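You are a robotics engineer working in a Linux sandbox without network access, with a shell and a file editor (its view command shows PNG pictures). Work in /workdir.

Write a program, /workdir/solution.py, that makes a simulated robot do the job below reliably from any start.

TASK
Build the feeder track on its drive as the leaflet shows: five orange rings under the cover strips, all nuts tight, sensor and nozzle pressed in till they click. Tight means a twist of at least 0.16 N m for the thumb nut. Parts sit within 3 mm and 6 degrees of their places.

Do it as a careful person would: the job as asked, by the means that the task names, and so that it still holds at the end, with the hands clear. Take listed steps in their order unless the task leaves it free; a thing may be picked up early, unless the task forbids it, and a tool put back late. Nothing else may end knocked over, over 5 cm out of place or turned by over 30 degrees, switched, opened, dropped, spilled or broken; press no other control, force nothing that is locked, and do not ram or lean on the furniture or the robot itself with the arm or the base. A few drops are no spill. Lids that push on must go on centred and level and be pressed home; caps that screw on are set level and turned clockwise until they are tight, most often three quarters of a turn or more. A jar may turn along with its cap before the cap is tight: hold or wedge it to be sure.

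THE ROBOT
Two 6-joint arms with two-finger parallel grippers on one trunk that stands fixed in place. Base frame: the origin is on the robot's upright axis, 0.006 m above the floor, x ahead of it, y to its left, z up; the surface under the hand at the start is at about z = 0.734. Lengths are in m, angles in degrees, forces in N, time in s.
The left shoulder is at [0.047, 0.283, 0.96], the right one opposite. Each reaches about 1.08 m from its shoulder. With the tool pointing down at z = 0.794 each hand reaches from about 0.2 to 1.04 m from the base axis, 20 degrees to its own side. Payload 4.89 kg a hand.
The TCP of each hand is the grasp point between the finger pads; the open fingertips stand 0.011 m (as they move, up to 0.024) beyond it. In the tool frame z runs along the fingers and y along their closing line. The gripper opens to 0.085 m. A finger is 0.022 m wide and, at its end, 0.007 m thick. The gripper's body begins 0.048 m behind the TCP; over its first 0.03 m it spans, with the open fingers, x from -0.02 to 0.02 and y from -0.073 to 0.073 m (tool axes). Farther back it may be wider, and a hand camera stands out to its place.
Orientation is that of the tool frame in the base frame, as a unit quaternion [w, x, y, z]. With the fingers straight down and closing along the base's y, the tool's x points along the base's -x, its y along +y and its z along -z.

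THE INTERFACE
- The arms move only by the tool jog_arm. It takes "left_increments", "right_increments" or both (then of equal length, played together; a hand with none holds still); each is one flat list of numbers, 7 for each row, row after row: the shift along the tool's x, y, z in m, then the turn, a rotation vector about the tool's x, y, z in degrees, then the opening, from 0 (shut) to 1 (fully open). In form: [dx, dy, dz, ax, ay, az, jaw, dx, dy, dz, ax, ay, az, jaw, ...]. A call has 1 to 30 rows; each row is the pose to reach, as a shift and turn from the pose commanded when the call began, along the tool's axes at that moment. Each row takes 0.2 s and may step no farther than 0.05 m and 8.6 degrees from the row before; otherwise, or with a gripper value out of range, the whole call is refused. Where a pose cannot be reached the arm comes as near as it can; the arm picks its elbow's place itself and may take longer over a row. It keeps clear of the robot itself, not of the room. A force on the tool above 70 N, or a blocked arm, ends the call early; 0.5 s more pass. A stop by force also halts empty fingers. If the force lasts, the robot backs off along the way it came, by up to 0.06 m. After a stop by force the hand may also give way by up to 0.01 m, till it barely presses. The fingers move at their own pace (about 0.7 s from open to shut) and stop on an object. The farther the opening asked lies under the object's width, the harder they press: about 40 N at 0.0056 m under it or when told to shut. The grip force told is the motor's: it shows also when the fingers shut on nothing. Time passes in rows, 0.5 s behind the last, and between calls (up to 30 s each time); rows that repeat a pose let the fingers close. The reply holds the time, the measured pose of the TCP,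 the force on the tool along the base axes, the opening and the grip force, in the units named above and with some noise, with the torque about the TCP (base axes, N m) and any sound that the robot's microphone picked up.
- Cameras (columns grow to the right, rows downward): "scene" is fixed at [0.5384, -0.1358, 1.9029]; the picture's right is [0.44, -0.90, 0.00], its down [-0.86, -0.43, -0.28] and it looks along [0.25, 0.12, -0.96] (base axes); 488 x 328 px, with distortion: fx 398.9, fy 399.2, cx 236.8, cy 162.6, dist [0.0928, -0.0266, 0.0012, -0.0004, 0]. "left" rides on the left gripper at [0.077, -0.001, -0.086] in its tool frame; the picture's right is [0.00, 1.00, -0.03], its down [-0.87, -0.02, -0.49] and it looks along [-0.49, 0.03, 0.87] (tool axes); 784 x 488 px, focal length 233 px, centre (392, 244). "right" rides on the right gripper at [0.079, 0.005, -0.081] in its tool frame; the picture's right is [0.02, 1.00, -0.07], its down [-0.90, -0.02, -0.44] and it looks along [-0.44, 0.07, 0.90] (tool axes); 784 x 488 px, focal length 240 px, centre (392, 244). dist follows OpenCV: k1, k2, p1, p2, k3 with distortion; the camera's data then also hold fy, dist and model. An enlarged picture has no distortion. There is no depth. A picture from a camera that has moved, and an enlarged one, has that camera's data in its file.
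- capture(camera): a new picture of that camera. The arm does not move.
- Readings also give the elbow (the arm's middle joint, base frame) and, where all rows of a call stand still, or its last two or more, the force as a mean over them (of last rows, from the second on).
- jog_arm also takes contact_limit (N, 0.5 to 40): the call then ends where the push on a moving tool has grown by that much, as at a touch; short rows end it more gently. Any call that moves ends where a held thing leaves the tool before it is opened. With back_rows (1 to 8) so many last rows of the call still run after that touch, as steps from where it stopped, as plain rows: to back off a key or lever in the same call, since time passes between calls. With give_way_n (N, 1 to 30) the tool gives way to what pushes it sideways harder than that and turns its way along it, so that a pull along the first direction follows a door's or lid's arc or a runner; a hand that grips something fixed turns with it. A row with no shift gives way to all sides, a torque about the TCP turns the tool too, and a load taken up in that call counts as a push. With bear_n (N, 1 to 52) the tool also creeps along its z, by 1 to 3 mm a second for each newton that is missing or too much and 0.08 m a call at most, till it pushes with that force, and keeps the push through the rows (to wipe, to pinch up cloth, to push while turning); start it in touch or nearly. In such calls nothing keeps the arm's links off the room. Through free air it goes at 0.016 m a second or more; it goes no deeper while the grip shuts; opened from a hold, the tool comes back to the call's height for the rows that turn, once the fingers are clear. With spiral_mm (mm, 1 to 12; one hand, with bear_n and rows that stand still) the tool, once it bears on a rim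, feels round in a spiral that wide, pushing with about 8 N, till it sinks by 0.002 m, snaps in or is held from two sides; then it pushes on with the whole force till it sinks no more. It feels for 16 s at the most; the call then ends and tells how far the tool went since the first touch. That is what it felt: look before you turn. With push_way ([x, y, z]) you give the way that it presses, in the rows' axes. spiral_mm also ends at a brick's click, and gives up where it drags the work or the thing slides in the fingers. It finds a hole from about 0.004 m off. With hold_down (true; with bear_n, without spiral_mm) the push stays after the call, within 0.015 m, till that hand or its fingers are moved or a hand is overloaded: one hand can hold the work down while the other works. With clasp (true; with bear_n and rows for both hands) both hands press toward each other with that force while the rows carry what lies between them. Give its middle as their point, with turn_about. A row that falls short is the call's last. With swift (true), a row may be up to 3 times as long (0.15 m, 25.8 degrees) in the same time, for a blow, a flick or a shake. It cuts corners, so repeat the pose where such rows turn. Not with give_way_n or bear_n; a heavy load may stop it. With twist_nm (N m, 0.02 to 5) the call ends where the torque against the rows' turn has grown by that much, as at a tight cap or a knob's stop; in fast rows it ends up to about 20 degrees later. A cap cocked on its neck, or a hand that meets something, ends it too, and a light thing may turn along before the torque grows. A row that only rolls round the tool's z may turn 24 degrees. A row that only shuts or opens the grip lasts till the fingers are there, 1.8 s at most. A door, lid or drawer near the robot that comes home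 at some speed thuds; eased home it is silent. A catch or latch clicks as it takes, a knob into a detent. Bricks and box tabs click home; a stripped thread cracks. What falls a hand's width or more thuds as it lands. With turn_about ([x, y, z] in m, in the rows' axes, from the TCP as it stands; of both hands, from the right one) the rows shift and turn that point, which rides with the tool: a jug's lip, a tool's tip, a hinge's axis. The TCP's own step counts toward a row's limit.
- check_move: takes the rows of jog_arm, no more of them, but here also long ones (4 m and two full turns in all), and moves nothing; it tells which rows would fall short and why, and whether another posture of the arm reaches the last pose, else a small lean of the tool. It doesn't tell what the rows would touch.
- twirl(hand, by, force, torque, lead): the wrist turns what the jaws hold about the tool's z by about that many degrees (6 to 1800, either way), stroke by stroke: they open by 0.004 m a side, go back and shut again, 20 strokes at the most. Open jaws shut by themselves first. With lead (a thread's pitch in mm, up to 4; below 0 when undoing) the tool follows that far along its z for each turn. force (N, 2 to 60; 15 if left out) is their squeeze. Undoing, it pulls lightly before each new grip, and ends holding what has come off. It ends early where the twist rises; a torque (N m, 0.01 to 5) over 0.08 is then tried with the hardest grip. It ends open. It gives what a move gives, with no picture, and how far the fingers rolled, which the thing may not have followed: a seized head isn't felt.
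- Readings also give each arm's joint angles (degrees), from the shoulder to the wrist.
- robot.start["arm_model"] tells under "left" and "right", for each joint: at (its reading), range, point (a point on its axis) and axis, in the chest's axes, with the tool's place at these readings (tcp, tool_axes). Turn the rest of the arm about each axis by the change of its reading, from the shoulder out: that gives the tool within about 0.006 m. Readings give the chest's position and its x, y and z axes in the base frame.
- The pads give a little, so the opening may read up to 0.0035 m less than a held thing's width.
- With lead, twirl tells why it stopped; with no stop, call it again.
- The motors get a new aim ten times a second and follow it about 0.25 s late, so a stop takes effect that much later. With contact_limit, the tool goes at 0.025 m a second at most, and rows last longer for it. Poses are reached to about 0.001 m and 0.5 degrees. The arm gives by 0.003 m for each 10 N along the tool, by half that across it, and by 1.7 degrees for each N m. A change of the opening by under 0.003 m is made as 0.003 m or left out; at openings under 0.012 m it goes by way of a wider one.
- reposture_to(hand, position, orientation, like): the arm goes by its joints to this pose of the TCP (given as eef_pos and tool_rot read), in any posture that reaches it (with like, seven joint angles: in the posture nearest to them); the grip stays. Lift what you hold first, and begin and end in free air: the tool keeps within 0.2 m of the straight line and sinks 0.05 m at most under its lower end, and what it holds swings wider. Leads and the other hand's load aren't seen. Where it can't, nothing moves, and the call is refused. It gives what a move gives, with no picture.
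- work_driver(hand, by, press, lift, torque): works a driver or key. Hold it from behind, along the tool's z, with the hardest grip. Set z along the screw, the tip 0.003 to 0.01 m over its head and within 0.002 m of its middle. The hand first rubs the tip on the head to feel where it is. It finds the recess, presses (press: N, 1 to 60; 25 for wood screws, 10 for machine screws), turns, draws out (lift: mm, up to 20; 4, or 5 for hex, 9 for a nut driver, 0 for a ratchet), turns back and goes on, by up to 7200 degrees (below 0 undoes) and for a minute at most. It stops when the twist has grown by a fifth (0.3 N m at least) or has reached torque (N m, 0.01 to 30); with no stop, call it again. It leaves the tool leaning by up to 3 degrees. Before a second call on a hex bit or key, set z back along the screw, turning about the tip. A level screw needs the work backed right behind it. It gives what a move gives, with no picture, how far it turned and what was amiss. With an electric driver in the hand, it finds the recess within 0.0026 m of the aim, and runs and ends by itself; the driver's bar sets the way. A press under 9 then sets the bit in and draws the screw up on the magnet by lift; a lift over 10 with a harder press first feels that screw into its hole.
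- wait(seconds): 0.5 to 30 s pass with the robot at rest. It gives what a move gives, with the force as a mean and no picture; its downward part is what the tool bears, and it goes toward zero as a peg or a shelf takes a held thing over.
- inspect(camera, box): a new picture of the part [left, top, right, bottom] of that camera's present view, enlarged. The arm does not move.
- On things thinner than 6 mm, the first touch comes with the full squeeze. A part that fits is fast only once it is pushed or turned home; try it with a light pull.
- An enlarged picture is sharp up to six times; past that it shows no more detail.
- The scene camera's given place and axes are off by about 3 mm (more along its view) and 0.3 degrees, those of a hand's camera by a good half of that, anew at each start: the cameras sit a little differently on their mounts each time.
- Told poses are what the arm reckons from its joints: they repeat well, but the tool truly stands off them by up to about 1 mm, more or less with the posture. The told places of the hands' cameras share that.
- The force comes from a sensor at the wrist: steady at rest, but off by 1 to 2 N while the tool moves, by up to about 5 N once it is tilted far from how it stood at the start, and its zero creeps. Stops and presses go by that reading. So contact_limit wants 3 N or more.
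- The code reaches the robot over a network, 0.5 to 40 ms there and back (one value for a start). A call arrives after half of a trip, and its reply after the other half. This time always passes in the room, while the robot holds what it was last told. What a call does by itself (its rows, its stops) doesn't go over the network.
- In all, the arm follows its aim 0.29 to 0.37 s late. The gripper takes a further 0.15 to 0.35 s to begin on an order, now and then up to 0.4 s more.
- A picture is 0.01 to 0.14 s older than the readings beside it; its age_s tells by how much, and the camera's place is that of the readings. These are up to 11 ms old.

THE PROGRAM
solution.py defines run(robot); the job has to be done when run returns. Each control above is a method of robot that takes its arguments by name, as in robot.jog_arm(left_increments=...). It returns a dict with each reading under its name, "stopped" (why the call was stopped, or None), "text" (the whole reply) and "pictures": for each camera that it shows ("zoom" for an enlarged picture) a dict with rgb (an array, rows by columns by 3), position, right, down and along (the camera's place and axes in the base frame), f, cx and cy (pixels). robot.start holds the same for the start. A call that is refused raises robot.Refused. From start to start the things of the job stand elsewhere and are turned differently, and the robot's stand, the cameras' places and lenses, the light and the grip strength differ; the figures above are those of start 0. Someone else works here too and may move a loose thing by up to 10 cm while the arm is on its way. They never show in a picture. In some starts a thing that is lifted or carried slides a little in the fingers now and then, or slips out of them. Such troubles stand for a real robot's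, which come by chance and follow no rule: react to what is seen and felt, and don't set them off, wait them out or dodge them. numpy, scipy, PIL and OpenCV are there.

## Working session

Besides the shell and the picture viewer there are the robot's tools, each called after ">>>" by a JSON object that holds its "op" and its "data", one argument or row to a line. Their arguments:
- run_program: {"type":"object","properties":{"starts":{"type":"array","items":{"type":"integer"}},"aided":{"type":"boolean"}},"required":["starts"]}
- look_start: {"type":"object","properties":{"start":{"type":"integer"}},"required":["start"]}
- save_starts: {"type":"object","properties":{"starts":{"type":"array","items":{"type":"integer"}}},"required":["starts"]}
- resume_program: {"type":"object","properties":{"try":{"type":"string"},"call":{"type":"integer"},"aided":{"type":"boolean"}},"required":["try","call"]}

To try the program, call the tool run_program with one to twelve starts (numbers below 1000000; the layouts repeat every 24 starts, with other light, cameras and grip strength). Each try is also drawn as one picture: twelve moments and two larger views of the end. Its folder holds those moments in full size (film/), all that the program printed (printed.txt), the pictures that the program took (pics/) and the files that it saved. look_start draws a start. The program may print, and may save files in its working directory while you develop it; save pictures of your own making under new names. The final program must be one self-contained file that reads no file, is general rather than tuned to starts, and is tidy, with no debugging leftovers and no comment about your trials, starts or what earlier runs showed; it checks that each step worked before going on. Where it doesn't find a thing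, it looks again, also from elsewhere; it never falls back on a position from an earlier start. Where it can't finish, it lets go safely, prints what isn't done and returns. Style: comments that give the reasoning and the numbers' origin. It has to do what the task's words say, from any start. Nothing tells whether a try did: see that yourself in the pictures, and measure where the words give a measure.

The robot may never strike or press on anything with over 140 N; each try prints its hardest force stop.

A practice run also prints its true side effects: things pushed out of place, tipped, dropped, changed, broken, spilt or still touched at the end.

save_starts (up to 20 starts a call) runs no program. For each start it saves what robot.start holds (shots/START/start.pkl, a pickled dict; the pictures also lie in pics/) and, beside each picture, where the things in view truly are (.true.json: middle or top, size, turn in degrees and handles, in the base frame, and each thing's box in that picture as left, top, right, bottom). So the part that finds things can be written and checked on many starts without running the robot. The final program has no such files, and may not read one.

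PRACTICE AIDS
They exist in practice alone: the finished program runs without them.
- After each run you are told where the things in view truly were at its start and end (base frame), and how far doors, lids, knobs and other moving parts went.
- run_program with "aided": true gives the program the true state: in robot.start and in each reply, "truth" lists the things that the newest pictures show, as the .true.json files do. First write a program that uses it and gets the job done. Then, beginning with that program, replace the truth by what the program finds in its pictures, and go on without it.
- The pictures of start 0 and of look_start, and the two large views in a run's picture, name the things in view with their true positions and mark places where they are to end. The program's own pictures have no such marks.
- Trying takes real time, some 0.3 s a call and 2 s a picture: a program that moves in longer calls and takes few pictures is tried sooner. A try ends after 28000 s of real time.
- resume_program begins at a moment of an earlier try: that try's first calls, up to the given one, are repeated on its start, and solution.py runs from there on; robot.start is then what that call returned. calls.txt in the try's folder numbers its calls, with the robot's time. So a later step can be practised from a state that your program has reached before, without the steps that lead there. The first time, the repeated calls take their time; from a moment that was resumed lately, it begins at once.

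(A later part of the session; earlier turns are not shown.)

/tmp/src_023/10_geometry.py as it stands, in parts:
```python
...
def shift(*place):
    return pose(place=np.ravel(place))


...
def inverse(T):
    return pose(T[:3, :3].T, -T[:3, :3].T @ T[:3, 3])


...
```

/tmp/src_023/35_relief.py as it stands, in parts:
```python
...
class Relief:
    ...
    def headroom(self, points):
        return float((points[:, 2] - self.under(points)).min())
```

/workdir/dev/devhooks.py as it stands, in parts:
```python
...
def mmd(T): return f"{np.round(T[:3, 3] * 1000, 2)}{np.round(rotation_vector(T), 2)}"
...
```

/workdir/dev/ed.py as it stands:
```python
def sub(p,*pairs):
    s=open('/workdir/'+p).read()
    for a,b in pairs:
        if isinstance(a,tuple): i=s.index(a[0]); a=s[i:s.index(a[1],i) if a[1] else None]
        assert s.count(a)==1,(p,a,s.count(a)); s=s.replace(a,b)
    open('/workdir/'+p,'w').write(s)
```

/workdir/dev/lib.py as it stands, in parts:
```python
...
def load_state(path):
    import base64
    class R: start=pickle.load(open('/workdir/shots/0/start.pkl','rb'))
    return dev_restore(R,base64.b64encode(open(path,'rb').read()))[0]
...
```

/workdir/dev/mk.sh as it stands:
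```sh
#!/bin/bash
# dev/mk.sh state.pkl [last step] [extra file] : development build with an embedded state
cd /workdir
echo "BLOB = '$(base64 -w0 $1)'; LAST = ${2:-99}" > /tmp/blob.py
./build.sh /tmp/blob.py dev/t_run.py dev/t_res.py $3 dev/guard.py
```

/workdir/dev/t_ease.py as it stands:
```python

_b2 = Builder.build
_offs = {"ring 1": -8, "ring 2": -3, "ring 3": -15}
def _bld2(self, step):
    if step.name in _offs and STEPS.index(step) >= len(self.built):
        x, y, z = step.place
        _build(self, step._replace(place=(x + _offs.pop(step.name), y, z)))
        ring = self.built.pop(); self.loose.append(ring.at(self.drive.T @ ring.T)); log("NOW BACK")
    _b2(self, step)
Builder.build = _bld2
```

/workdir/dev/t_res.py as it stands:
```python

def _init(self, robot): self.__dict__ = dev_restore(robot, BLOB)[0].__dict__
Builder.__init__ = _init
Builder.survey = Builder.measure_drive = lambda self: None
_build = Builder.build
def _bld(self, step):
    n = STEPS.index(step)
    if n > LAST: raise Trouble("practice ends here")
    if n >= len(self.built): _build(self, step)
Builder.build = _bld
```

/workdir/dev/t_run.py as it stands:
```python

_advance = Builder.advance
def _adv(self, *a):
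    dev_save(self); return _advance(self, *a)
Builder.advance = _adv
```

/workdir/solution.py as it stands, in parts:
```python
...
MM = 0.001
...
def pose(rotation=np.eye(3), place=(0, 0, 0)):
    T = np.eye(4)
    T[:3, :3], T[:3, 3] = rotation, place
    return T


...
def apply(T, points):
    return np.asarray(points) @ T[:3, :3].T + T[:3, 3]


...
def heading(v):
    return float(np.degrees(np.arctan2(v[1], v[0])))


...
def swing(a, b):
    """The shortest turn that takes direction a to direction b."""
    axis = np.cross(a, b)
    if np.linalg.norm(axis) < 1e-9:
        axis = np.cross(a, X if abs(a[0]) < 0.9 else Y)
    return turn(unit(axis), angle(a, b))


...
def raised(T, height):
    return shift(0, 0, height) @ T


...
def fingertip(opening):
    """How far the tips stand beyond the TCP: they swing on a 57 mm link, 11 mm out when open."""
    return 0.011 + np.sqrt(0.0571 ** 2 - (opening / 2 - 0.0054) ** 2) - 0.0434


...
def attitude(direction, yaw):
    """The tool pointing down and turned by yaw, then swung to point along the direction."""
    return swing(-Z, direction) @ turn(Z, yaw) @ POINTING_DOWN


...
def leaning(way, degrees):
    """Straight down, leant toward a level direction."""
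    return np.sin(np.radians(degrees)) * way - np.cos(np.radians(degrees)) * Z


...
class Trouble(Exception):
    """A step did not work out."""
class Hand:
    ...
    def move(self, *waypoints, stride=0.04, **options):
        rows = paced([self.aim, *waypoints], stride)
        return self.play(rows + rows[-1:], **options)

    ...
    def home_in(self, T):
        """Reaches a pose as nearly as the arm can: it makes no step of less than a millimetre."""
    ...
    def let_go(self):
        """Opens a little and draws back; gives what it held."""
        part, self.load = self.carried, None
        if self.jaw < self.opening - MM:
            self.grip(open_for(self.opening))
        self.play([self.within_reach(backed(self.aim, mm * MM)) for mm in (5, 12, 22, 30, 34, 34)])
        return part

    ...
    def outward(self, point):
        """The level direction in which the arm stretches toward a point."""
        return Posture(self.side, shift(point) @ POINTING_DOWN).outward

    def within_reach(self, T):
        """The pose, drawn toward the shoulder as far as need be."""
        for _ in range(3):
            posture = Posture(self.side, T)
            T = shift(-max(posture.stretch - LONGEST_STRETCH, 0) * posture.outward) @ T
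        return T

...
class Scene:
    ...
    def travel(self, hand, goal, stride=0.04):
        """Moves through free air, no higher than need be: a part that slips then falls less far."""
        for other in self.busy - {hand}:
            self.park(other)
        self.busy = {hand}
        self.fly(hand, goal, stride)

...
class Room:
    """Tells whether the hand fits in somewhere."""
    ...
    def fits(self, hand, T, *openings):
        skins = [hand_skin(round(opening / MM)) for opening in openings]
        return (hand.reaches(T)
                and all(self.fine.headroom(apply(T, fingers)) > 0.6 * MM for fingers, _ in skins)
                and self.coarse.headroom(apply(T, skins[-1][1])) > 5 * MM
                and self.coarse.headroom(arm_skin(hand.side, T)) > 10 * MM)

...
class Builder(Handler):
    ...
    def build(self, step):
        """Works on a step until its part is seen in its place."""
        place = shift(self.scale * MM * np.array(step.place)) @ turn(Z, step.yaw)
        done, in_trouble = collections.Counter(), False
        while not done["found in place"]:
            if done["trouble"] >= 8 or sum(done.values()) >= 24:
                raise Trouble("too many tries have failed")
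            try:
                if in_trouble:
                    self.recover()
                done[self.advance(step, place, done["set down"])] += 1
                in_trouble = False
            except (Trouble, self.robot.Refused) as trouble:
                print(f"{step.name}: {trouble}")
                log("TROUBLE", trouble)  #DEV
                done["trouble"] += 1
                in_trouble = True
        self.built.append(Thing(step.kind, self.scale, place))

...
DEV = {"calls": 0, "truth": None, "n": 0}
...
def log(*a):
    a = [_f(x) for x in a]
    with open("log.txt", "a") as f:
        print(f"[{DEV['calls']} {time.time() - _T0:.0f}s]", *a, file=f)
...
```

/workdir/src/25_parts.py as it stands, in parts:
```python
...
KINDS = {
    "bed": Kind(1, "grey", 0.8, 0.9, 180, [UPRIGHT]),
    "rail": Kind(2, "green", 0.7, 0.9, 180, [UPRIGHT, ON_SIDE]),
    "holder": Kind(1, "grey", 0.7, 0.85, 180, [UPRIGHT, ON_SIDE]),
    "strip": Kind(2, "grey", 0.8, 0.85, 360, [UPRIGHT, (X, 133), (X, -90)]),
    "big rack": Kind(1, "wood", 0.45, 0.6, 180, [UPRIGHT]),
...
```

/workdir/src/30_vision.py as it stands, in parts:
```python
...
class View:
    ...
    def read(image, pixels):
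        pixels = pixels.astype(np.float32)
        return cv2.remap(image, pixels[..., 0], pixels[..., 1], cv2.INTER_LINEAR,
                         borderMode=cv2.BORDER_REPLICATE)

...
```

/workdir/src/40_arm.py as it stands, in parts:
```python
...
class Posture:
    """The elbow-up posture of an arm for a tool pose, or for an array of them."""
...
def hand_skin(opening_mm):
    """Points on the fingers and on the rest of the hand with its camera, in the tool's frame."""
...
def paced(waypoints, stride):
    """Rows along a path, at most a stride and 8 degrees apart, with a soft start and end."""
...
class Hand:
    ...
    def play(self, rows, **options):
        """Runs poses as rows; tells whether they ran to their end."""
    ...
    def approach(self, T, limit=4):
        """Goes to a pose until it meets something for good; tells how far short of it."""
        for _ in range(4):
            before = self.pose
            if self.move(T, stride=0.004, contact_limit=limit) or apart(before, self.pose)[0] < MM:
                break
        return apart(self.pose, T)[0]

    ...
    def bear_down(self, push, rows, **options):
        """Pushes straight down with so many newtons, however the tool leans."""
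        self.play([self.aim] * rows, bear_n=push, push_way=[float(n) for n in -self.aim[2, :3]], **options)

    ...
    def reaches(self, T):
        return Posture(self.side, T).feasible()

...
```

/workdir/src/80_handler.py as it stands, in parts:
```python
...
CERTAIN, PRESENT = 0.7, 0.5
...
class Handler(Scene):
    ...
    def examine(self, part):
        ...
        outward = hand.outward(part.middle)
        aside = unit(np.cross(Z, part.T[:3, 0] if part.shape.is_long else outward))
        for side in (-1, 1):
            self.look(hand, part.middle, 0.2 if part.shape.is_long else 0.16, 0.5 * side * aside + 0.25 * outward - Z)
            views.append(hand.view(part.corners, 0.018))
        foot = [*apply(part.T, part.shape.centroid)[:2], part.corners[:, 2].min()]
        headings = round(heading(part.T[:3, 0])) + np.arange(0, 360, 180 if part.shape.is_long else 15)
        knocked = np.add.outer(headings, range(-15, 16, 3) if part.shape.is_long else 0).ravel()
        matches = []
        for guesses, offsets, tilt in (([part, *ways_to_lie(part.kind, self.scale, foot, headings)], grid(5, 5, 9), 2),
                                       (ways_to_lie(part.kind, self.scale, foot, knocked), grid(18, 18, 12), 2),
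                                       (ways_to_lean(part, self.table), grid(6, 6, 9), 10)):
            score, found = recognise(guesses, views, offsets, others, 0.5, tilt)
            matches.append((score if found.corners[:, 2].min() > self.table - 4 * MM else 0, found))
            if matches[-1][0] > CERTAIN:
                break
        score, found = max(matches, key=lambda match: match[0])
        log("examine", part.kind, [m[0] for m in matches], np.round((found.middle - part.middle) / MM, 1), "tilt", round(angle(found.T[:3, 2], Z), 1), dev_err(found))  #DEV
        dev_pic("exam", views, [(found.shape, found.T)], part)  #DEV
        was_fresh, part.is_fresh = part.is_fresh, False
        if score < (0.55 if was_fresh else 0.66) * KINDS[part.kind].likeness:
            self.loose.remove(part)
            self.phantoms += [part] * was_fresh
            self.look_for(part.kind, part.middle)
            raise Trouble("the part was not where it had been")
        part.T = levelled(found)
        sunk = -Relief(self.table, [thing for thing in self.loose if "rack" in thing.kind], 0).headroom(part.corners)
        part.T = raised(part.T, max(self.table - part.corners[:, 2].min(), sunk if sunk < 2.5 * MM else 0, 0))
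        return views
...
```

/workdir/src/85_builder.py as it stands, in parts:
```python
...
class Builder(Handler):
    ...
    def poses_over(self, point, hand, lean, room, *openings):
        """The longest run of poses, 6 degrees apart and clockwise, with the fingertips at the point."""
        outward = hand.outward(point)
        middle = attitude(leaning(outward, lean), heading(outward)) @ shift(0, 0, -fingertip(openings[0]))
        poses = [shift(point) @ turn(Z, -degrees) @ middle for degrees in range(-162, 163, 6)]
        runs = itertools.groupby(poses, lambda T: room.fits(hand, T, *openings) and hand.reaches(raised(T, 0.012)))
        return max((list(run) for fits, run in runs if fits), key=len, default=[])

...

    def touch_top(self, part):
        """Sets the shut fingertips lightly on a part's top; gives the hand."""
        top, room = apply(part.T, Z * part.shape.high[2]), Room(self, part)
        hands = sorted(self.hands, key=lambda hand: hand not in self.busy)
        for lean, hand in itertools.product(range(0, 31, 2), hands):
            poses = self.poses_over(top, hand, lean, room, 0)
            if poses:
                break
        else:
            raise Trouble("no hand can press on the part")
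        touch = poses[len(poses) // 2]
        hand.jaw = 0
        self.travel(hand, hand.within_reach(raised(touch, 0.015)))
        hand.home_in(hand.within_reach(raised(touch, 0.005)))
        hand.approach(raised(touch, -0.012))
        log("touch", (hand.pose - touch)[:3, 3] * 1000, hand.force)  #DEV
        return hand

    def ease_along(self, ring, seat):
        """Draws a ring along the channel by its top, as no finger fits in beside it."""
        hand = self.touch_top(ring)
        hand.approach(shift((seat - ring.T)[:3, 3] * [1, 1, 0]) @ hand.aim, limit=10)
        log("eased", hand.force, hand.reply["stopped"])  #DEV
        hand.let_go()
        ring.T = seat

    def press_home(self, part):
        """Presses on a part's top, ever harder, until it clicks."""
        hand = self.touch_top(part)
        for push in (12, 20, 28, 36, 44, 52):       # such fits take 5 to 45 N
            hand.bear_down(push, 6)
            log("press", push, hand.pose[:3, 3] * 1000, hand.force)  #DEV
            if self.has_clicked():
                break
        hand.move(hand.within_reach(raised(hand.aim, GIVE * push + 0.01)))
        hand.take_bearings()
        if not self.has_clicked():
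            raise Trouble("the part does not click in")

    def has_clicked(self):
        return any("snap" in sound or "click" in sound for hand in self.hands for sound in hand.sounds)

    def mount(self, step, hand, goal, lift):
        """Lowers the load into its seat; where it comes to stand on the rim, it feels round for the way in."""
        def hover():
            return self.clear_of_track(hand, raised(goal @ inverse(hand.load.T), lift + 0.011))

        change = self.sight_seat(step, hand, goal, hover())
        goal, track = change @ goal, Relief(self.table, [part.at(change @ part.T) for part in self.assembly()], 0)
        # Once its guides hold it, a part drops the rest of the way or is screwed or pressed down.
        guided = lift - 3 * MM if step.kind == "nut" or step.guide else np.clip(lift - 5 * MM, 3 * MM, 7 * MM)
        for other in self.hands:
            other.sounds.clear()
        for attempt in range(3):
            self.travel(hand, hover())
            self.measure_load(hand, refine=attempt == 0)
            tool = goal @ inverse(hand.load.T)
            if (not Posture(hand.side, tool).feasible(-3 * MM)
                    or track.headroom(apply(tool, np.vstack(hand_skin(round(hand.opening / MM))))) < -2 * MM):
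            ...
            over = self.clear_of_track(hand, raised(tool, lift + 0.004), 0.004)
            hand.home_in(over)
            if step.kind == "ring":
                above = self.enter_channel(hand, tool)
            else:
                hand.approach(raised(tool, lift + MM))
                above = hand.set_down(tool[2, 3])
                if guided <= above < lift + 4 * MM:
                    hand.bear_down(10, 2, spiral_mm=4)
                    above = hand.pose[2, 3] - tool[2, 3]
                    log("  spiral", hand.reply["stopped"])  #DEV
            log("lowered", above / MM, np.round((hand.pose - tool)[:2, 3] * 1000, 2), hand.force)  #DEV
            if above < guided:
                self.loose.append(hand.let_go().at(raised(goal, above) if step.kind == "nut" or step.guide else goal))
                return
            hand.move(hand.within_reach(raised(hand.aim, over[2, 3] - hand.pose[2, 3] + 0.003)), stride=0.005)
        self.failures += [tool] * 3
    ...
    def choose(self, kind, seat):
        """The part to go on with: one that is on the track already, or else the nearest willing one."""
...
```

```bash
cd /workdir && cat > /tmp/e.py <<'EOF'
exec(open('/workdir/dev/ed.py').read())
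sub('src/85_builder.py',
('''        hand.approach(shift((seat - ring.T)[:3, 3] * [1, 1, 0]) @ hand.aim, limit=10)
''','''        rows = paced([hand.aim, shift((seat - ring.T)[:3, 3] * [1, 1, 0]) @ hand.aim], 0.003)
        hand.bear_down(4, [hand.aim] * 4 + rows + rows[-1:])
'''),
("hand.bear_down(push, 6)","hand.bear_down(push, [hand.aim] * 6)"),
("hand.bear_down(10, 2, spiral_mm=4)","hand.bear_down(10, [hand.aim] * 2, spiral_mm=4)"))
sub('src/40_arm.py',
('''        """Pushes straight down with so many newtons, however the tool leans."""
        self.play([self.aim] * rows,''','''        """Runs rows while pushing straight down with so many newtons, however the tool leans."""
        self.play(rows,'''))
sub('src/80_handler.py',
("            if matches[-1][0] > CERTAIN:","            if matches[-1][0] > max(CERTAIN, 0.88 * likeness):"),
("(0.55 if was_fresh else 0.66) * KINDS[part.kind].likeness:","(0.55 if was_fresh else 0.66) * likeness:"),
("        matches = []\n        for guesses,","        matches, likeness = [], KINDS[part.kind].likeness\n        for guesses,"))
EOF
python3 /tmp/e.py; dev/mk.sh runs/026_start54/state_0217.pkl 9 dev/t_ease.py
```

```text
2355 solution.py
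```

>>> {"op": "resume_program", "data": {
  "try": "026_start54",
  "call": 217,
  "aided": true
}}

```text
start 54: the program ran to its end; ended at 1164 s after 299 calls; force stops 0; side effects: none; picture: runs/031_start54/film.png
truly, at the start (base frame, m): track bed middle [0.903, 0.412, 0.76], turned -78.0 degrees; guide rail middle [0.819, 0.381, 0.761], turned -76.0 degrees; cover strip middle [0.654, 0.478, 0.76], turned -38.0 degrees; guide rail middle [0.753, 0.406, 0.761], turned -99.0 degrees; cover strip middle [0.653, 0.271, 0.755], turned 41.0 degrees; stop block middle [0.754, -0.121, 0.758], turned 6.0 degrees; air block middle [1.028, -0.31, 0.758], turned -164.0 degrees; trial ring middle [0.901, -0.065, 0.761], turned 107.0 degrees; trial ring middle [0.902, -0.117, 0.761], turned -98.0 degrees; trial ring middle [0.906, -0.171, 0.761], turned -105.0 degrees; trial ring middle [0.914, -0.225, 0.761], turned 103.0 degrees; trial ring middle [0.913, -0.279, 0.761], turned 89.0 degrees; queue sensor middle [0.754, -0.049, 0.751], turned -69.0 degrees; blast nozzle middle [0.967, 0.102, 0.751], turned 82.0 degrees; thumb nut middle [0.745, 0.004, 0.752], turned 77.0 degrees; thumb nut middle [0.823, -0.285, 0.752], turned 55.0 degrees
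truly, at the end (base frame, m): track bed middle [0.874, 0.111, 0.823], turned 99.0 degrees; guide rail middle [0.897, 0.115, 0.831], turned 99.0 degrees; guide rail middle [0.853, 0.108, 0.831], turned 99.0 degrees; cover strip middle [0.653, 0.271, 0.755], turned 41.0 degrees; stop block middle [0.889, 0.022, 0.833], turned 99.0 degrees; air block middle [1.028, -0.31, 0.758], turned -164.0 degrees; trial ring middle [0.885, 0.048, 0.83], turned 171.0 degrees; trial ring middle [0.902, -0.117, 0.761], turned -98.0 degrees; trial ring middle [0.906, -0.171, 0.761], turned -105.0 degrees; trial ring middle [0.914, -0.225, 0.761], turned 103.0 degrees; trial ring middle [0.913, -0.279, 0.761], turned 89.0 degrees; queue sensor middle [0.754, -0.049, 0.751], turned -69.0 degrees; blast nozzle middle [0.967, 0.102, 0.751], turned 82.0 degrees; thumb nut middle [0.745, 0.004, 0.752], turned 77.0 degrees; thumb nut middle [0.823, -0.285, 0.752], turned 55.0 degrees; thumb nut middle [0.782, -0.182, 0.752], turned 131.0 degrees
Given up, as too many tries have failed. Not done: ring 1, ring 2, ring 3, ring 4, ring 5, air block, cover strip 1, cover strip 2, thumb nut 1, thumb nut 2, thumb nut 3, thumb nut 4, nozzle, sensor
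```

```bash
cd /workdir && grep -E "misfit|eased|TROUBLE|BACK|examine ring" runs/031_start54/log.txt | cut -c1-120
```

```text
[223 11s] examine ring [0.9357] [ 0.8 -0.4  0.1] tilt 0.6 err [-0.8 -0.6 -0.7] tilt 0
[223 11s] misfit 7.9804 -0.3017 0.0
[228 29s] eased [ 0.1 -4.1  5.2] None
[235 45s] examine ring [0.9266] [ 1.1 -5.8 -0. ] tilt 0.6 err [-0.3  0.4 -0.4] tilt 0
[235 45s] misfit 6.7004 0.1968 0.0
[240 65s] eased [-0.4 -3.   4.2] None
[247 80s] examine ring [0.7124, 0.9315] [ 1.2 -6.8 -0.1] tilt 0.2 err [-0.2  0.2 -0.7] tilt 0
[247 80s] misfit 6.7985 -0.0046 0.0
[255 100s] eased [-0.7 -4.   4.7] None
[262 114s] examine ring [0.7493, 0.9256] [ 1.1 -6.7  0.3] tilt 0.3 err [-0.2  0.2 -0.4] tilt 0
[262 114s] misfit 6.75 0.1252 0.0
[267 132s] eased [ 0.1 -3.3  4.2] None
[274 147s] examine ring [0.7193, 0.9053] [ 1.1 -6.8  0.1] tilt 0.3 err [-0.1  0.1 -0.5] tilt 0
[274 147s] misfit 6.7701 0.2684 0.0
[279 165s] eased [ 0.5 -3.6  4.3] None
[286 179s] examine ring [0.7758, 0.9308] [ 1.2 -6.3  0.4] tilt 0.1 err [-0.1  0.4 -0.4] tilt 0
[286 179s] misfit 6.5406 0.5387 0.0
[291 197s] eased [ 0.1 -3.5  3.3] None
[298 211s] examine ring [0.7305, 0.9085] [ 0.9 -6.5  0.7] tilt 0.4 err [-0.2  0.3 -0.2] tilt 0
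[298 211s] misfit 6.5144 0.5745 0.0
[303 229s] eased [ 0.8 -3.5  4.3] None
[310 242s] examine ring [0.7622, 0.9299] [ 1.1 -6.5  0.2] tilt 0.4 err [-0.3  0.2 -0.6] tilt 0
[310 242s] misfit 6.8066 -0.0343 0.0
[318 262s] eased [ 0.7 -3.4  3.9] None
[325 276s] examine ring [0.7431, 0.9265] [ 1.  -6.6  0.1] tilt 0.3 err [-0.3  0.3 -0.5] tilt 0
[325 276s] misfit 6.692 0.2418 0.0
[332 296s] eased [ 0.  -3.3  4. ] None
[339 310s] examine ring [0.7415, 0.9278] [ 1.  -6.7 -0. ] tilt 0.4 err [-0.4  0.3 -0.7] tilt 0
[339 310s] misfit 6.7387 -0.0881 0.0
[344 326s] eased [-0.1 -3.1  4.2] None
[351 340s] examine ring [0.7329, 0.9233] [ 0.9 -6.7  0. ] tilt 0.6 err [-0.5  0.3 -0.6] tilt 0
[351 340s] misfit 6.6992 -0.0604 0.0
[356 358s] eased [-0.8 -2.9  3.1] None
[363 373s] examine ring [0.7419, 0.9327] [ 1.1 -6.5  0.2] tilt 0.3 err [-0.4  0.3 -0.4] tilt 0
[363 373s] misfit 6.7677 0.1935 0.0
[368 391s] eased [-0.3 -2.9  3.5] None
[375 405s] examine ring [0.7548, 0.9324] [ 0.9 -6.6  0.2] tilt 0.3 err [-0.6  0.5 -0.3] tilt 0
[375 405s] misfit 6.7253 0.0741 0.0
[380 422s] eased [-0.9 -4.3  4.6] None
[387 436s] examine ring [0.7663, 0.9335] [ 1.1 -6.6 -0. ] tilt 0.2 err [-0.5  0.5 -0.4] tilt 0
[387 436s] misfit 6.7685 0.0815 0.0
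[392 455s] eased [-0.9 -4.1  4.9] None
[397 462s] examine ring [0.7183, 0.9144] [ 0.9 -7.1 -0. ] tilt 0.1 err [-0.6  0.1 -0.5] tilt 0
[397 462s] misfit 6.7251 -0.3405 0.0
[402 479s] eased [ 0.3 -3.3  3.6] None
[409 491s] examine ring [0.737, 0.9224] [ 1.2 -6.5 -0.1] tilt 0.5 err [-0.4  0.3 -0.3] tilt 0
[409 492s] misfit 6.6897 0.2855 0.0
[414 508s] eased [-1.3 -3.7  4. ] None
[421 521s] examine ring [0.7368, 0.9324] [ 1.  -6.6  0.3] tilt 0.4 err [-0.4  0.3 -0.3] tilt 0
[421 521s] misfit 6.7832 0.1392 0.0
[429 538s] eased [-1.  -3.5  3.3] None
[436 551s] examine ring [0.7524, 0.9331] [ 1.1 -6.6 -0.1] tilt 0.2 err [-0.4  0.4 -0.6] tilt 0
[436 551s] misfit 6.7747 0.0834 0.0
[442 568s] eased [ 0.2 -3.2  3.1] None
[449 581s] examine ring [0.7328, 0.9332] [ 0.9 -6.9  0.3] tilt 0.4 err [-0.4  0.2 -0.3] tilt 0
[449 581s] misfit 6.7724 0.0884 0.0
[456 598s] eased [-0.3 -3.2  3.9] None
[463 611s] examine ring [0.7571, 0.9366] [ 1.1 -6.6  0.2] tilt 0.3 err [-0.4  0.3 -0.2] tilt 0
[463 611s] misfit 6.7783 0.1345 0.0
[468 628s] eased [-1.  -3.1  3. ] None
[475 641s] examine ring [0.7626, 0.9295] [ 1.  -6.5 -0.1] tilt 0.2 err [-0.3  0.5 -0.4] tilt 0
[475 641s] misfit 6.6282 0.3319 0.0
[480 660s] eased [-0.5 -3.8  3.4] None
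[485 666s] examine ring [0.6964, 0.89] [ 0.6 -7.1  0.4] tilt 0.5 err [-0.7  0.  -0.4] tilt 0
[485 667s] misfit 6.5925 -0.4789 0.0
[490 683s] eased [ 0.  -3.4  3.3] None
[497 695s] examine ring [0.8781] [ 1.3 -5.9 -0.4] tilt 2.2 err [-0.3  0.6 -0.3] tilt 0
[497 695s] misfit 6.2714 0.6459 0.0
[502 713s] eased [-0.6 -3.9  4.1] None
[507 720s] examine ring [0.7115, 0.9074] [ 0.9 -7.   0.4] tilt 0.7 err [-0.5 -0.2 -0.6] tilt 0
[507 720s] misfit 6.6919 -0.3411 0.0
[512 737s] eased [-0.6 -3.1  3.6] None
```

```bash
cd /workdir && sed -i 's/_offs = .*/_offs = {"ring 2": -4, "ring 3": -15}/' dev/t_ease.py && dev/mk.sh runs/026_start54/state_0217.pkl 6 dev/t_ease.py && sed -i 's/sum(done.values()) >= 24/sum(done.values()) >= 6/' solution.py
```

```text
2355 solution.py
```

>>> {"op": "resume_program", "data": {
  "try": "026_start54",
  "call": 217,
  "aided": true
}}

```text
start 54: the program ran to its end; ended at 803 s after 182 calls; force stops 0; side effects: none; picture: runs/032_start54/film.png
truly, at the start (base frame, m): track bed middle [0.903, 0.412, 0.76], turned -78.0 degrees; guide rail middle [0.819, 0.381, 0.761], turned -76.0 degrees; cover strip middle [0.654, 0.478, 0.76], turned -38.0 degrees; guide rail middle [0.753, 0.406, 0.761], turned -99.0 degrees; cover strip middle [0.653, 0.271, 0.755], turned 41.0 degrees; stop block middle [0.754, -0.121, 0.758], turned 6.0 degrees; air block middle [1.028, -0.31, 0.758], turned -164.0 degrees; trial ring middle [0.901, -0.065, 0.761], turned 107.0 degrees; trial ring middle [0.902, -0.117, 0.761], turned -98.0 degrees; trial ring middle [0.906, -0.171, 0.761], turned -105.0 degrees; trial ring middle [0.914, -0.225, 0.761], turned 103.0 degrees; trial ring middle [0.913, -0.279, 0.761], turned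 89.0 degrees; queue sensor middle [0.754, -0.049, 0.751], turned -69.0 degrees; blast nozzle middle [0.967, 0.102, 0.751], turned 82.0 degrees; thumb nut middle [0.745, 0.004, 0.752], turned 77.0 degrees; thumb nut middle [0.823, -0.285, 0.752], turned 55.0 degrees
truly, at the end (base frame, m): track bed middle [0.875, 0.11, 0.823], turned 99.0 degrees; guide rail middle [0.897, 0.114, 0.831], turned 99.0 degrees; guide rail middle [0.852, 0.107, 0.831], turned 100.0 degrees; cover strip middle [0.653, 0.271, 0.755], turned 41.0 degrees; stop block middle [0.889, 0.02, 0.833], turned 99.0 degrees; air block middle [1.028, -0.31, 0.758], turned -164.0 degrees; trial ring middle [0.885, 0.046, 0.83], turned 172.0 degrees; trial ring middle [0.88, 0.079, 0.83], turned -85.0 degrees; trial ring middle [0.874, 0.115, 0.83], turned -81.0 degrees; trial ring middle [0.914, -0.225, 0.761], turned 103.0 degrees; trial ring middle [0.913, -0.279, 0.761], turned 89.0 degrees; queue sensor middle [0.754, -0.049, 0.751], turned -69.0 degrees; blast nozzle middle [0.967, 0.102, 0.751], turned 82.0 degrees; thumb nut middle [0.745, 0.004, 0.752], turned 77.0 degrees; thumb nut middle [0.823, -0.285, 0.752], turned 55.0 degrees; thumb nut middle [0.782, -0.182, 0.752], turned 131.0 degrees
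Given up, as too many tries have failed. Not done: ring 3, ring 4, ring 5, air block, cover strip 1, cover strip 2, thumb nut 1, thumb nut 2, thumb nut 3, thumb nut 4, nozzle, sensor
```

```bash
cd /workdir && grep -E "misfit|eased|TROUBLE|BACK|===" runs/032_start54/log.txt | cut -c1-120
```

```text
[217 2s] === step 4 ring 1
[223 11s] misfit 0.5123 -0.3 0.0
[223 11s] === step 5 ring 2
[239 39s] === step 5 ring 2
[262 84s] === step 5 ring 2
[268 94s] misfit 0.7299 -0.1159 0.0
[268 94s] NOW BACK
[268 94s] === step 5 ring 2
[274 104s] misfit 4.317 -0.525 0.0
[280 124s] eased [-0.6  0.6  3.6] None
[281 126s] === step 5 ring 2
[285 131s] misfit 0.8592 -0.0891 0.0
[285 131s] === step 6 ring 3
[301 160s] === step 6 ring 3
[329 200s] === step 6 ring 3
[333 205s] misfit 0.0328 0.0342 0.0
[333 205s] NOW BACK
[333 205s] === step 6 ring 3
[337 208s] misfit 14.5168 0.0683 0.0
[342 230s] eased [-0.6  2.7  5. ] None
[343 233s] === step 6 ring 3
[347 237s] misfit 14.391 -0.0553 0.0
[352 257s] eased [-0.5  2.2  4.6] None
[353 260s] === step 6 ring 3
[357 264s] misfit 13.2546 -0.013 0.0
[362 286s] eased [-0.8  2.6  4.6] None
[363 289s] === step 6 ring 3
[367 293s] misfit 12.273 -0.0126 0.0
[372 314s] eased [-0.8  2.1  4.6] None
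[373 317s] === step 6 ring 3
[377 321s] misfit 11.892 -0.0895 0.0
[383 342s] eased [0.2 1.2 5. ] None
[384 345s] === step 6 ring 3
[388 348s] misfit 5.9079 -0.0768 0.0
[395 368s] eased [-0.6  2.8  5.2] None
```

```bash
cd /workdir && cat > /tmp/e.py <<'EOF'
exec(open('/workdir/dev/ed.py').read())
sub('src/85_builder.py',
(("    def touch_top(self, part):","        for push in (12, 20"),'''    def ease_along(self, ring, seat):
        """Draws a ring along the channel by its hole, as no finger fits in beside it.

        Slanted by 20 degrees, the 14 mm edge of the shut fingertips dips 4 mm into the hole.
        It is clear of the ring 4.7 mm ahead of its middle, and meets it 7.5 mm ahead."""
        way, room = seat[:3, 0] * np.sign(seat[:3, 0] @ (seat - ring.T)[:3, 3]), Room(self, ring)
        for lean, yaw, hand in itertools.product(range(0, 31, 3), (0, 180), self.hands):
            R = swing(-Z, leaning(hand.outward(ring.middle), lean)) @ attitude(leaning(-way, 20), heading(way) + yaw)
            edge = min(apply(R, [(x * MM, 0, fingertip(0)) for x in (-11, 11)]), key=lambda point: point[2])
            start, end = (shift([*T[:2, 3], seat[2, 3] + (3 + 0.05 * lean) * MM] + ahead * MM * way - edge) @ R
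                          for T, ahead in ((ring.T, 4.7), (seat, 7.5)))
            if room.fits(hand, start, 0) and room.fits(hand, end, 0):
                break
        else:
            raise Trouble("no hand can get at the ring")
        hand.jaw = 0
        self.travel(hand, hand.within_reach(raised(start, 0.02)))
        hand.home_in(hand.within_reach(raised(start, 0.008)))
        hand.approach(start)
        log("dipped", (hand.pose - start)[:3, 3] * 1000, lean)  #DEV
        hand.approach(raised(end, max(hand.pose[2, 3] - start[2, 3], 0)))
        log("eased", hand.force, hand.reply["stopped"])  #DEV
        hand.move(shift(-2 * MM * way) @ hand.aim)
        hand.let_go()
        ring.T = seat

    def press_home(self, part):
        """Presses on a part's top with the shut fingers, ever harder, until it clicks."""
        top, room = apply(part.T, Z * part.shape.high[2]), Room(self, part)
        hands = sorted(self.hands, key=lambda hand: hand not in self.busy)
        for lean, hand in itertools.product(range(0, 31, 2), hands):
            poses = self.poses_over(top, hand, lean, room, 0)
            if poses:
                break
        else:
            raise Trouble("no hand can press on the part")
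        touch = poses[len(poses) // 2]
        hand.jaw = 0
        self.travel(hand, hand.within_reach(raised(touch, 0.015)))
        hand.home_in(hand.within_reach(raised(touch, 0.005)))
        hand.approach(raised(touch, -0.012))
        log("touch", (hand.pose - touch)[:3, 3] * 1000)  #DEV
'''),
("hand.pose[:3, 3] * 1000, hand.force)  #DEV","(hand.pose - touch)[:3, 3] * 1000, hand.force)  #DEV"))
EOF
python3 /tmp/e.py; sed -i 's/_offs = .*/_offs = {"ring 1": -8, "ring 2": -4, "ring 3": -15}/' dev/t_ease.py && dev/mk.sh runs/026_start54/state_0217.pkl 9 dev/t_ease.py && sed -i 's/sum(done.values()) >= 24/sum(done.values()) >= 6/' solution.py
```

```text
2367 solution.py
```

>>> {"op": "resume_program", "data": {
  "try": "026_start54",
  "call": 217,
  "aided": true
}}

```text
start 54: the program ran to its end; ended at 570 s after 44 calls; force stops 0; side effects: none; picture: runs/033_start54/film.png
truly, at the start (base frame, m): track bed middle [0.903, 0.412, 0.76], turned -78.0 degrees; guide rail middle [0.819, 0.381, 0.761], turned -76.0 degrees; cover strip middle [0.654, 0.478, 0.76], turned -38.0 degrees; guide rail middle [0.753, 0.406, 0.761], turned -99.0 degrees; cover strip middle [0.653, 0.271, 0.755], turned 41.0 degrees; stop block middle [0.754, -0.121, 0.758], turned 6.0 degrees; air block middle [1.028, -0.31, 0.758], turned -164.0 degrees; trial ring middle [0.901, -0.065, 0.761], turned 107.0 degrees; trial ring middle [0.902, -0.117, 0.761], turned -98.0 degrees; trial ring middle [0.906, -0.171, 0.761], turned -105.0 degrees; trial ring middle [0.914, -0.225, 0.761], turned 103.0 degrees; trial ring middle [0.913, -0.279, 0.761], turned 89.0 degrees; queue sensor middle [0.754, -0.049, 0.751], turned -69.0 degrees; blast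 nozzle middle [0.967, 0.102, 0.751], turned 82.0 degrees; thumb nut middle [0.745, 0.004, 0.752], turned 77.0 degrees; thumb nut middle [0.823, -0.285, 0.752], turned 55.0 degrees
truly, at the end (base frame, m): track bed middle [0.875, 0.11, 0.823], turned 100.0 degrees; guide rail middle [0.897, 0.114, 0.831], turned 100.0 degrees; guide rail middle [0.853, 0.107, 0.831], turned 100.0 degrees; cover strip middle [0.653, 0.271, 0.755], turned 41.0 degrees; stop block middle [0.89, 0.021, 0.833], turned 100.0 degrees; air block middle [1.028, -0.31, 0.758], turned -164.0 degrees; trial ring middle [0.886, 0.047, 0.83], turned 172.0 degrees; trial ring middle [0.902, -0.117, 0.761], turned -98.0 degrees; trial ring middle [0.906, -0.171, 0.761], turned -105.0 degrees; trial ring middle [0.914, -0.225, 0.761], turned 103.0 degrees; trial ring middle [0.913, -0.279, 0.761], turned 89.0 degrees; queue sensor middle [0.754, -0.049, 0.751], turned -69.0 degrees; blast nozzle middle [0.967, 0.102, 0.751], turned 82.0 degrees; thumb nut middle [0.745, 0.004, 0.752], turned 77.0 degrees; thumb nut middle [0.823, -0.285, 0.752], turned 55.0 degrees; thumb nut middle [0.782, -0.182, 0.752], turned 131.0 degrees
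ring 1: no hand can get at the ring
ring 1: no hand can get at the ring
ring 1: no hand can get at the ring
ring 1: no hand can get at the ring
ring 1: no hand can get at the ring
ring 1: no hand can get at the ring
Given up, as too many tries have failed. Not done: ring 1, ring 2, ring 3, ring 4, ring 5, air block, cover strip 1, cover strip 2, thumb nut 1, thumb nut 2, thumb nut 3, thumb nut 4, nozzle, sensor
```

```bash
cd /workdir && grep -E "misfit|eased|dipped|TROUBLE|BACK|===|Error" runs/033_start54/log.txt | cut -c1-120
```

```text
[217 2s] === step 4 ring 1
[223 11s] misfit 7.9536 -0.2104 0.0
[223 11s] TROUBLE no hand can get at the ring
[224 12s] === step 4 ring 1
[230 21s] misfit 7.8425 -0.0882 0.0
[230 21s] TROUBLE no hand can get at the ring
[231 21s] === step 4 ring 1
[237 30s] misfit 7.8298 0.0251 0.0
[237 30s] TROUBLE no hand can get at the ring
[238 31s] === step 4 ring 1
[244 39s] misfit 7.7626 0.105 0.0
[244 39s] TROUBLE no hand can get at the ring
[245 40s] === step 4 ring 1
[251 49s] misfit 7.831 -0.0293 0.0
[251 49s] TROUBLE no hand can get at the ring
[252 50s] === step 4 ring 1
[258 59s] misfit 7.7947 0.0889 0.0
[258 59s] TROUBLE no hand can get at the ring
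```

```bash
cd /workdir && cat dev/lib.py | head -60; cat src/35_relief.py; grep -n "def gripper_pieces" -B22 -A22 src/20_shapes.py
```

```text
import os; os.environ["OMP_NUM_THREADS"]=os.environ["OPENBLAS_NUM_THREADS"]="1"
import glob,pickle,json,sys,os,time
for f in sorted(glob.glob('/workdir/src/*.py')): exec(compile(open(f).read(),f,'exec'))
exec(open('/workdir/dev/devhooks.py').read())
LOG=[]
def log(*a): LOG.append(' '.join(str(_f(x)) for x in a))
from PIL import Image
def campose(p):
    R=np.array([p['right'],p['down'],p['along']]).T; u,_,v=np.linalg.svd(R); return pose(u@v,p['position'])
def toolpose(d,side):
    q=d[side+'_tool_rot']; return pose(Rotation.from_quat([*q[1:],q[0]]).as_matrix(),d[side+'_eef_pos'])
def mosaic(ims,cols,f='/tmp/a.png'):
    h=max(i.shape[0] for i in ims); w=max(i.shape[1] for i in ims)
    M=np.zeros((h*((len(ims)+cols-1)//cols),w*cols,3),np.uint8)
    for k,i in enumerate(ims): M[h*(k//cols):h*(k//cols)+i.shape[0],w*(k%cols):w*(k%cols)+i.shape[1]]=i
    Image.fromarray(M).save(f)
def dots(im,px,col=(255,0,255),r=1):
    for u in px: cv2.circle(im,(int(round(u[0]*16)),int(round(u[1]*16))),int(r*16),col,-1,cv2.LINE_AA,4)
    return im
def truth_of(s):
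    seen={}
    for c in ['scene','left','right']:
        for t in json.load(open(f'/workdir/shots/{s}/pics/000_{c}.true.json'))['things']:
            seen[(t['name'],tuple(t['centre']))]=t
    return [seen[k] for k in sorted(seen)]
class FH:
    def __init__(s,side,grey=None): s.side=side; s.grey=grey; s.opening=0.085
def load_views(run):
    H={}
    return [View(p,c,t,H.setdefault(side,FH(side,g))) for p,c,t,side,g in pickle.load(open(f'/workdir/runs/{run}/views.pkl','rb'))]
def load_state(path):
    import base64
    class R: start=pickle.load(open('/workdir/shots/0/start.pkl','rb'))
    return dev_restore(R,base64.b64encode(open(path,'rb').read()))[0]
KN={'track bed':'bed','guide rail':'rail','cover strip':'strip','stop block':'stop','air block':'air','trial ring':'ring','queue sensor':'sensor','blast nozzle':'nozzle','thumb nut':'nut'}
def true_things(s):
    tr=truth_of(s); S=[t for t in tr if t['name']=='track bed'][0]['size'][0]/0.23; out=[]
    for t in tr:
        k=KN[t['name']]; sh=kit_shape(k,S)
        out.append((k,sh,shift(t['centre'])@turn(Z,t['yaw'])@turn(X,t['tilt'] if t['tilt']>20 else 0)@shift(-sh.middle),t))
    return S,out
def overlay(view,items,centre=None,half=0.14,out=(520,330)):
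    """crop round centre, enlarged, with model edges"""
    if centre is None: lo=np.zeros(2); k=out[0]/784
    else:
        c=view.project(np.asarray(centre)); r=half/view.pixel_size(np.asarray(centre)); k=out[0]/(2*r); lo=c-np.array(out)/2/k
    im=cv2.warpAffine(view.rgb,np.array([[k,0,-lo[0]*k],[0,k,-lo[1]*k]]),out,flags=cv2.INTER_CUBIC)
    for n,(sh,T) in enumerate(items):
        dots(im,(edges_in(view,sh,T)[1]-lo)*k,[(255,0,255),(0,255,0),(0,255,255),(255,255,0)][n%4],0.7)
    return im
def pmap(job,args):
    from multiprocessing import Pool
    cv2.setNumThreads(1)
    with Pool(2) as p:
        for l in p.imap(job,args): yield l
ALL=[s+k for s in range(12) for k in (0,24)]


# ----------------------------------------------------------------------------------------------
# What stands in the way
# ----------------------------------------------------------------------------------------------

class Thing:
    def __init__(self, kind, scale, T):
        self.kind, self.scale, self.T = kind, scale, T
        self.shape = kit_shape(kind, scale)
        self.troubles = 0           # how often it has balked
        self.is_fresh = False       # just found again, and not yet looked at closely
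        self.is_fast = False        # tightened, or clicked in

    @property
    def middle(self):
        return apply(self.T, self.shape.middle)

    @property
    def corners(self):
        return apply(self.T, self.shape.corners)

    @property
    def outlines(self):
        return [apply(self.T, solid.corners) for solid in self.shape.solids]

    def at(self, T):
        return Thing(self.kind, self.scale, T)


class Relief:
    """The height of the table and the things on it, each grown sideways by a margin."""

    CORNER, CELLS = np.array([0.2, -1.0]), np.array([1200, 2000])      # one cell a millimetre

    def __init__(self, table, things, margin):
        self.heights = np.full(self.CELLS[::-1], table, np.float32)
        solids = [corners for thing in things for corners in thing.outlines]
        for corners in sorted(solids, key=lambda c: c[:, 2].max()):
            hull = cv2.convexHull(np.round(8 * (corners[:, :2] - self.CORNER) / MM).astype(np.int32))
            top = float(corners[:, 2].max())
            cv2.fillConvexPoly(self.heights, hull, top, shift=3)
            cv2.polylines(self.heights, [hull], True, top, max(round(2 * margin / MM), 1), shift=3)

    def under(self, points):
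        cells = np.clip(np.round((points[..., :2] - self.CORNER) / MM).astype(int), 0, self.CELLS - 1)
        return self.heights[cells[..., 1], cells[..., 0]]

    def headroom(self, points):
        return float((points[:, 2] - self.under(points)).min())
```

```bash
cd /workdir && grep -n "def gripper_pieces" -B16 -A16 src/*.py | cut -d- -f3- | cut -c1-160; cat > /tmp/t.py <<'EOF'
exec(open('/workdir/dev/lib.py').read())
self=load_state('/workdir/runs/033_start54/state_0224.pkl')
ring=self.choose('ring',self.drive.T)
print(mmd(inverse(self.drive.T)@ring.T), self.scale)
seat=self.drive.T@shift(59*MM*self.scale,0,8*MM*self.scale)
way, room = seat[:3, 0] * np.sign(seat[:3, 0] @ (seat - ring.T)[:3, 3]), Room(self, ring)
for lean, yaw, hand in itertools.product(range(0, 31, 15), (0, 180), self.hands):
    R = swing(-Z, leaning(hand.outward(ring.middle), lean)) @ attitude(leaning(-way, 20), heading(way) + yaw)
    edge = min(apply(R, [(x * MM, 0, fingertip(0)) for x in (-11, 11)]), key=lambda point: point[2])
    start, end = (shift([*T[:2, 3], seat[2, 3] + (3 + 0.05 * lean) * MM] + ahead * MM * way - edge) @ R
                  for T, ahead in ((ring.T, 4.7), (seat, 7.5)))
    f,b=hand_skin(0)
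    print(lean,yaw,hand.side,[(hand.reaches(T),round(Posture(hand.side,T).stretch,3),round(room.fine.headroom(apply(T,f))*1000,1),round(room.coarse.headroom(apply(T,b))*1000,1)) for T in (start,end)])
EOF
python3 /tmp/t.py
```

```text
# ----------------------------------------------------------------------------------------------

FULL_OPENING = 0.085


def fingertip(opening):
    """How far the tips stand beyond the TCP: they swing on a 57 mm link, 11 mm out when open."""
    return 0.011 + np.sqrt(0.0571 ** 2 - (opening / 2 - 0.0054) ** 2) - 0.0434


def knuckle(opening):
    """y and z of the outer knuckle's end, which swings with the link: the shut hand's widest place."""
    swung = np.radians(33.7) - np.arcsin((opening / 2 - 0.0054) / 0.0571)
    return 0.037 + 0.0317 * np.cos(swung), -0.0835 + 0.0317 * np.sin(swung)


src/30_vision.py:21:def gripper_pieces(opening):
    """Convex pieces of the hand as (half width along x, outline in y and z of the tool)."""
    y, z, (wide, back) = opening / 2, fingertip(opening), knuckle(opening)
    finger = [
        (0.011, [(y, z), (y, z - 0.038), (y + 0.0075, z - 0.038), (y + 0.0075, z)]),
        (0.008, [(y + 0.007, z - 0.004), (y + 0.007, z - 0.040), (y + 0.015, z - 0.040),
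                 (y + 0.015, z - 0.013), (y + 0.012, z - 0.004)]),
        (0.0195, [(y + 0.002, z - 0.043), (0.006, -0.076), (0.020, -0.083), (y + 0.015, z - 0.053),
                  (y + 0.013, z - 0.045), (y + 0.007, z - 0.042)]),
        (0.014, [(y + 0.008, z - 0.044), (0.030, -0.090), (wide - 0.003, back - 0.006), (wide, back),
                 (wide - 0.001, back + 0.004), (y + 0.031, z - 0.049), (y + 0.026, z - 0.045)])]
    mirrored = [(half, [(-a, b) for a, b in outline[::-1]]) for half, outline in finger]
    palm = [(0.018, [(-0.020, -0.048), (-0.040, -0.075), (0.040, -0.075), (0.020, -0.048)]),
            (0.035, [(-0.020, -0.061), (-0.043, -0.150), (0.043, -0.150), (0.020, -0.061)])]
    return finger + mirrored + palm


[65.    0.69  7.96][ 0.   -0.    0.03] 0.9631
0 0 left [(np.True_, np.float64(0.76), -10.7, 22.1), (np.True_, np.float64(0.754), 3.0, 25.3)]
0 0 right [(np.False_, np.float64(0.882), -10.7, 22.1), (np.False_, np.float64(0.886), 3.0, 25.3)]
0 180 left [(np.True_, np.float64(0.76), -10.7, 22.1), (np.True_, np.float64(0.754), 3.0, 25.3)]
0 180 right [(np.False_, np.float64(0.882), -10.7, 22.1), (np.False_, np.float64(0.886), 3.0, 25.3)]
15 0 left [(np.True_, np.float64(0.696), -9.6, 17.5), (np.True_, np.float64(0.69), -4.1, 21.8)]
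15 0 right [(np.False_, np.float64(0.814), -13.2, 18.1), (np.False_, np.float64(0.818), -5.3, 20.8)]
15 180 left [(np.True_, np.float64(0.696), -9.6, 17.5), (np.True_, np.float64(0.69), -4.1, 21.8)]
15 180 right [(np.False_, np.float64(0.814), -13.2, 18.1), (np.False_, np.float64(0.818), -5.3, 20.8)]
30 0 left [(np.True_, np.float64(0.647), -4.3, 11.4), (np.True_, np.float64(0.641), -12.8, 19.1)]
30 0 right [(np.True_, np.float64(0.755), -16.0, 13.4), (np.True_, np.float64(0.759), -12.9, 15.3)]
30 180 left [(np.True_, np.float64(0.647), -4.3, 4.6), (np.True_, np.float64(0.641), -12.8, 4.6)]
30 180 right [(np.True_, np.float64(0.755), -16.0, 13.4), (np.True_, np.float64(0.759), -12.9, 15.3)]
```

```bash
cd /workdir && dev/mk.sh runs/026_start58/state_0178.pkl 9 dev/t_ease.py && sed -i 's/sum(done.values()) >= 24/sum(done.values()) >= 7/' solution.py
```

```text
2367 solution.py
```

>>> {"op": "resume_program", "data": {
  "try": "026_start58",
  "call": 178,
  "aided": true
}}

```text
start 58: the program ran to its end; ended at 1156 s after 348 calls; force stops 1, the hardest at 70 N; side effects: none; picture: runs/034_start58/film.png
truly, at the start (base frame, m): track bed middle [0.93, 0.378, 0.754], turned -91.0 degrees; guide rail middle [0.872, 0.388, 0.754], turned 88.0 degrees; cover strip middle [0.663, 0.242, 0.749], turned 75.0 degrees; guide rail middle [0.808, 0.407, 0.754], turned 88.0 degrees; cover strip middle [0.737, 0.257, 0.75], turned -86.0 degrees; stop block middle [0.743, 0.129, 0.752], turned -34.0 degrees; air block middle [1.02, 0.166, 0.752], turned -88.0 degrees; trial ring middle [0.879, -0.051, 0.753], turned 94.0 degrees; trial ring middle [0.864, -0.099, 0.753], turned 93.0 degrees; trial ring middle [0.881, -0.155, 0.753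], turned 96.0 degrees; trial ring middle [0.877, -0.215, 0.753], turned 165.0 degrees; trial ring middle [0.879, -0.265, 0.753], turned 92.0 degrees; queue sensor middle [0.712, -0.204, 0.745], turned 146.0 degrees; blast nozzle middle [0.718, -0.327, 0.744], turned -41.0 degrees; thumb nut middle [0.805, 0.028, 0.745], turned 21.0 degrees; thumb nut middle [0.665, 0.043, 0.745], turned -99.0 degrees
truly, at the end (base frame, m): track bed middle [0.858, 0.126, 0.824], turned -85.0 degrees; guide rail middle [0.883, 0.128, 0.833], turned -84.0 degrees; cover strip middle [0.663, 0.242, 0.749], turned 75.0 degrees; guide rail middle [0.833, 0.124, 0.833], turned -85.0 degrees; cover strip middle [0.737, 0.257, 0.75], turned -86.0 degrees; stop block middle [0.867, 0.026, 0.836], turned -85.0 degrees; air block middle [1.005, 0.163, 0.752], turned -98.0 degrees; trial ring middle [0.864, 0.056, 0.832], turned 92.0 degrees; trial ring middle [0.861, 0.091, 0.832], turned 37.0 degrees; trial ring middle [0.851, 0.197, 0.832], turned 131.0 degrees; trial ring middle [0.858, 0.128, 0.832], turned 33.0 degrees; trial ring middle [0.854, 0.162, 0.832], turned 38.0 degrees; queue sensor middle [0.712, -0.204, 0.745], turned 146.0 degrees; blast nozzle middle [0.718, -0.327, 0.744], turned -41.0 degrees; thumb nut middle [0.805, 0.028, 0.745], turned 21.0 degrees; thumb nut middle [0.665, 0.043, 0.745], turned -99.0 degrees
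ring 3: the part has been moved
ring 5: the part was not where it had been
air block: a part slipped out of the fingers
air block: the left arm stopped on its way: None
air block: the left arm stopped on its way: None
air block: the left arm stopped on its way: None
air block: the left arm stopped on its way: None
air block: the left arm stopped on its way: None
air block: the left arm stopped on its way: stopped in row 28 (left hand): the force on the tool passed its limit at 70 N (the readings are from after the stop); the commanded pose is now the measured one
Given up, as too many tries have failed. Not done: air block, cover strip 1, cover strip 2, thumb nut 1, thumb nut 2, thumb nut 3, thumb nut 4, nozzle, sensor
```

```bash
cd /workdir && grep -E "misfit|eased|dipped|TROUBLE|BACK|Error" runs/034_start58/log.txt | cut -c1-120
```

```text
[207 593s] misfit 0.7644 0.0354 0.0
[207 593s] NOW BACK
[213 617s] misfit 8.9835 0.0285 0.0
[217 635s] dipped [-0.1536  0.0407 -0.2717] 0
[218 639s] eased [-1.1 -1.4 -0.4] None
[225 660s] misfit 1.0417 0.1545 0.0
[254 772s] misfit 0.4025 0.1389 0.0
[254 772s] NOW BACK
[258 780s] misfit 3.889 -0.3694 0.0
[261 791s] dipped [ 0.4518 -0.1056 -0.2855] 3
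[262 795s] eased [-0.8  0.1 -0.3] None
[268 810s] misfit 0.9076 -0.2732 0.0
[292 913s] TROUBLE the part has been moved
[339 1069s] misfit 1.1169 -0.7399 0.0
[339 1069s] NOW BACK
[343 1078s] misfit 14.9204 -0.7484 0.0
[346 1089s] dipped [-0.0996 -0.0182 -0.1752] 0
[347 1094s] eased [-0.6  0.   0. ] None
[353 1109s] misfit 1.596 -0.0995 0.0
[399 1277s] misfit 1.1788 3.6584 13.6296
[419 1331s] misfit 0.4518 -0.1608 0.0
[432 1367s] TROUBLE the part was not where it had been
[459 1446s] misfit 0.4856 -0.6152 0.0
[471 1489s] TROUBLE a part slipped out of the fingers
[491 1585s] TROUBLE the left arm stopped on its way: None
[497 1616s] TROUBLE the left arm stopped on its way: None
[503 1658s] TROUBLE the left arm stopped on its way: None
[509 1698s] TROUBLE the left arm stopped on its way: None
[517 1751s] TROUBLE the left arm stopped on its way: None
[523 1792s] TROUBLE the left arm stopped on its way: stopped in row 28 (left hand): the force on the tool passed its lim
```

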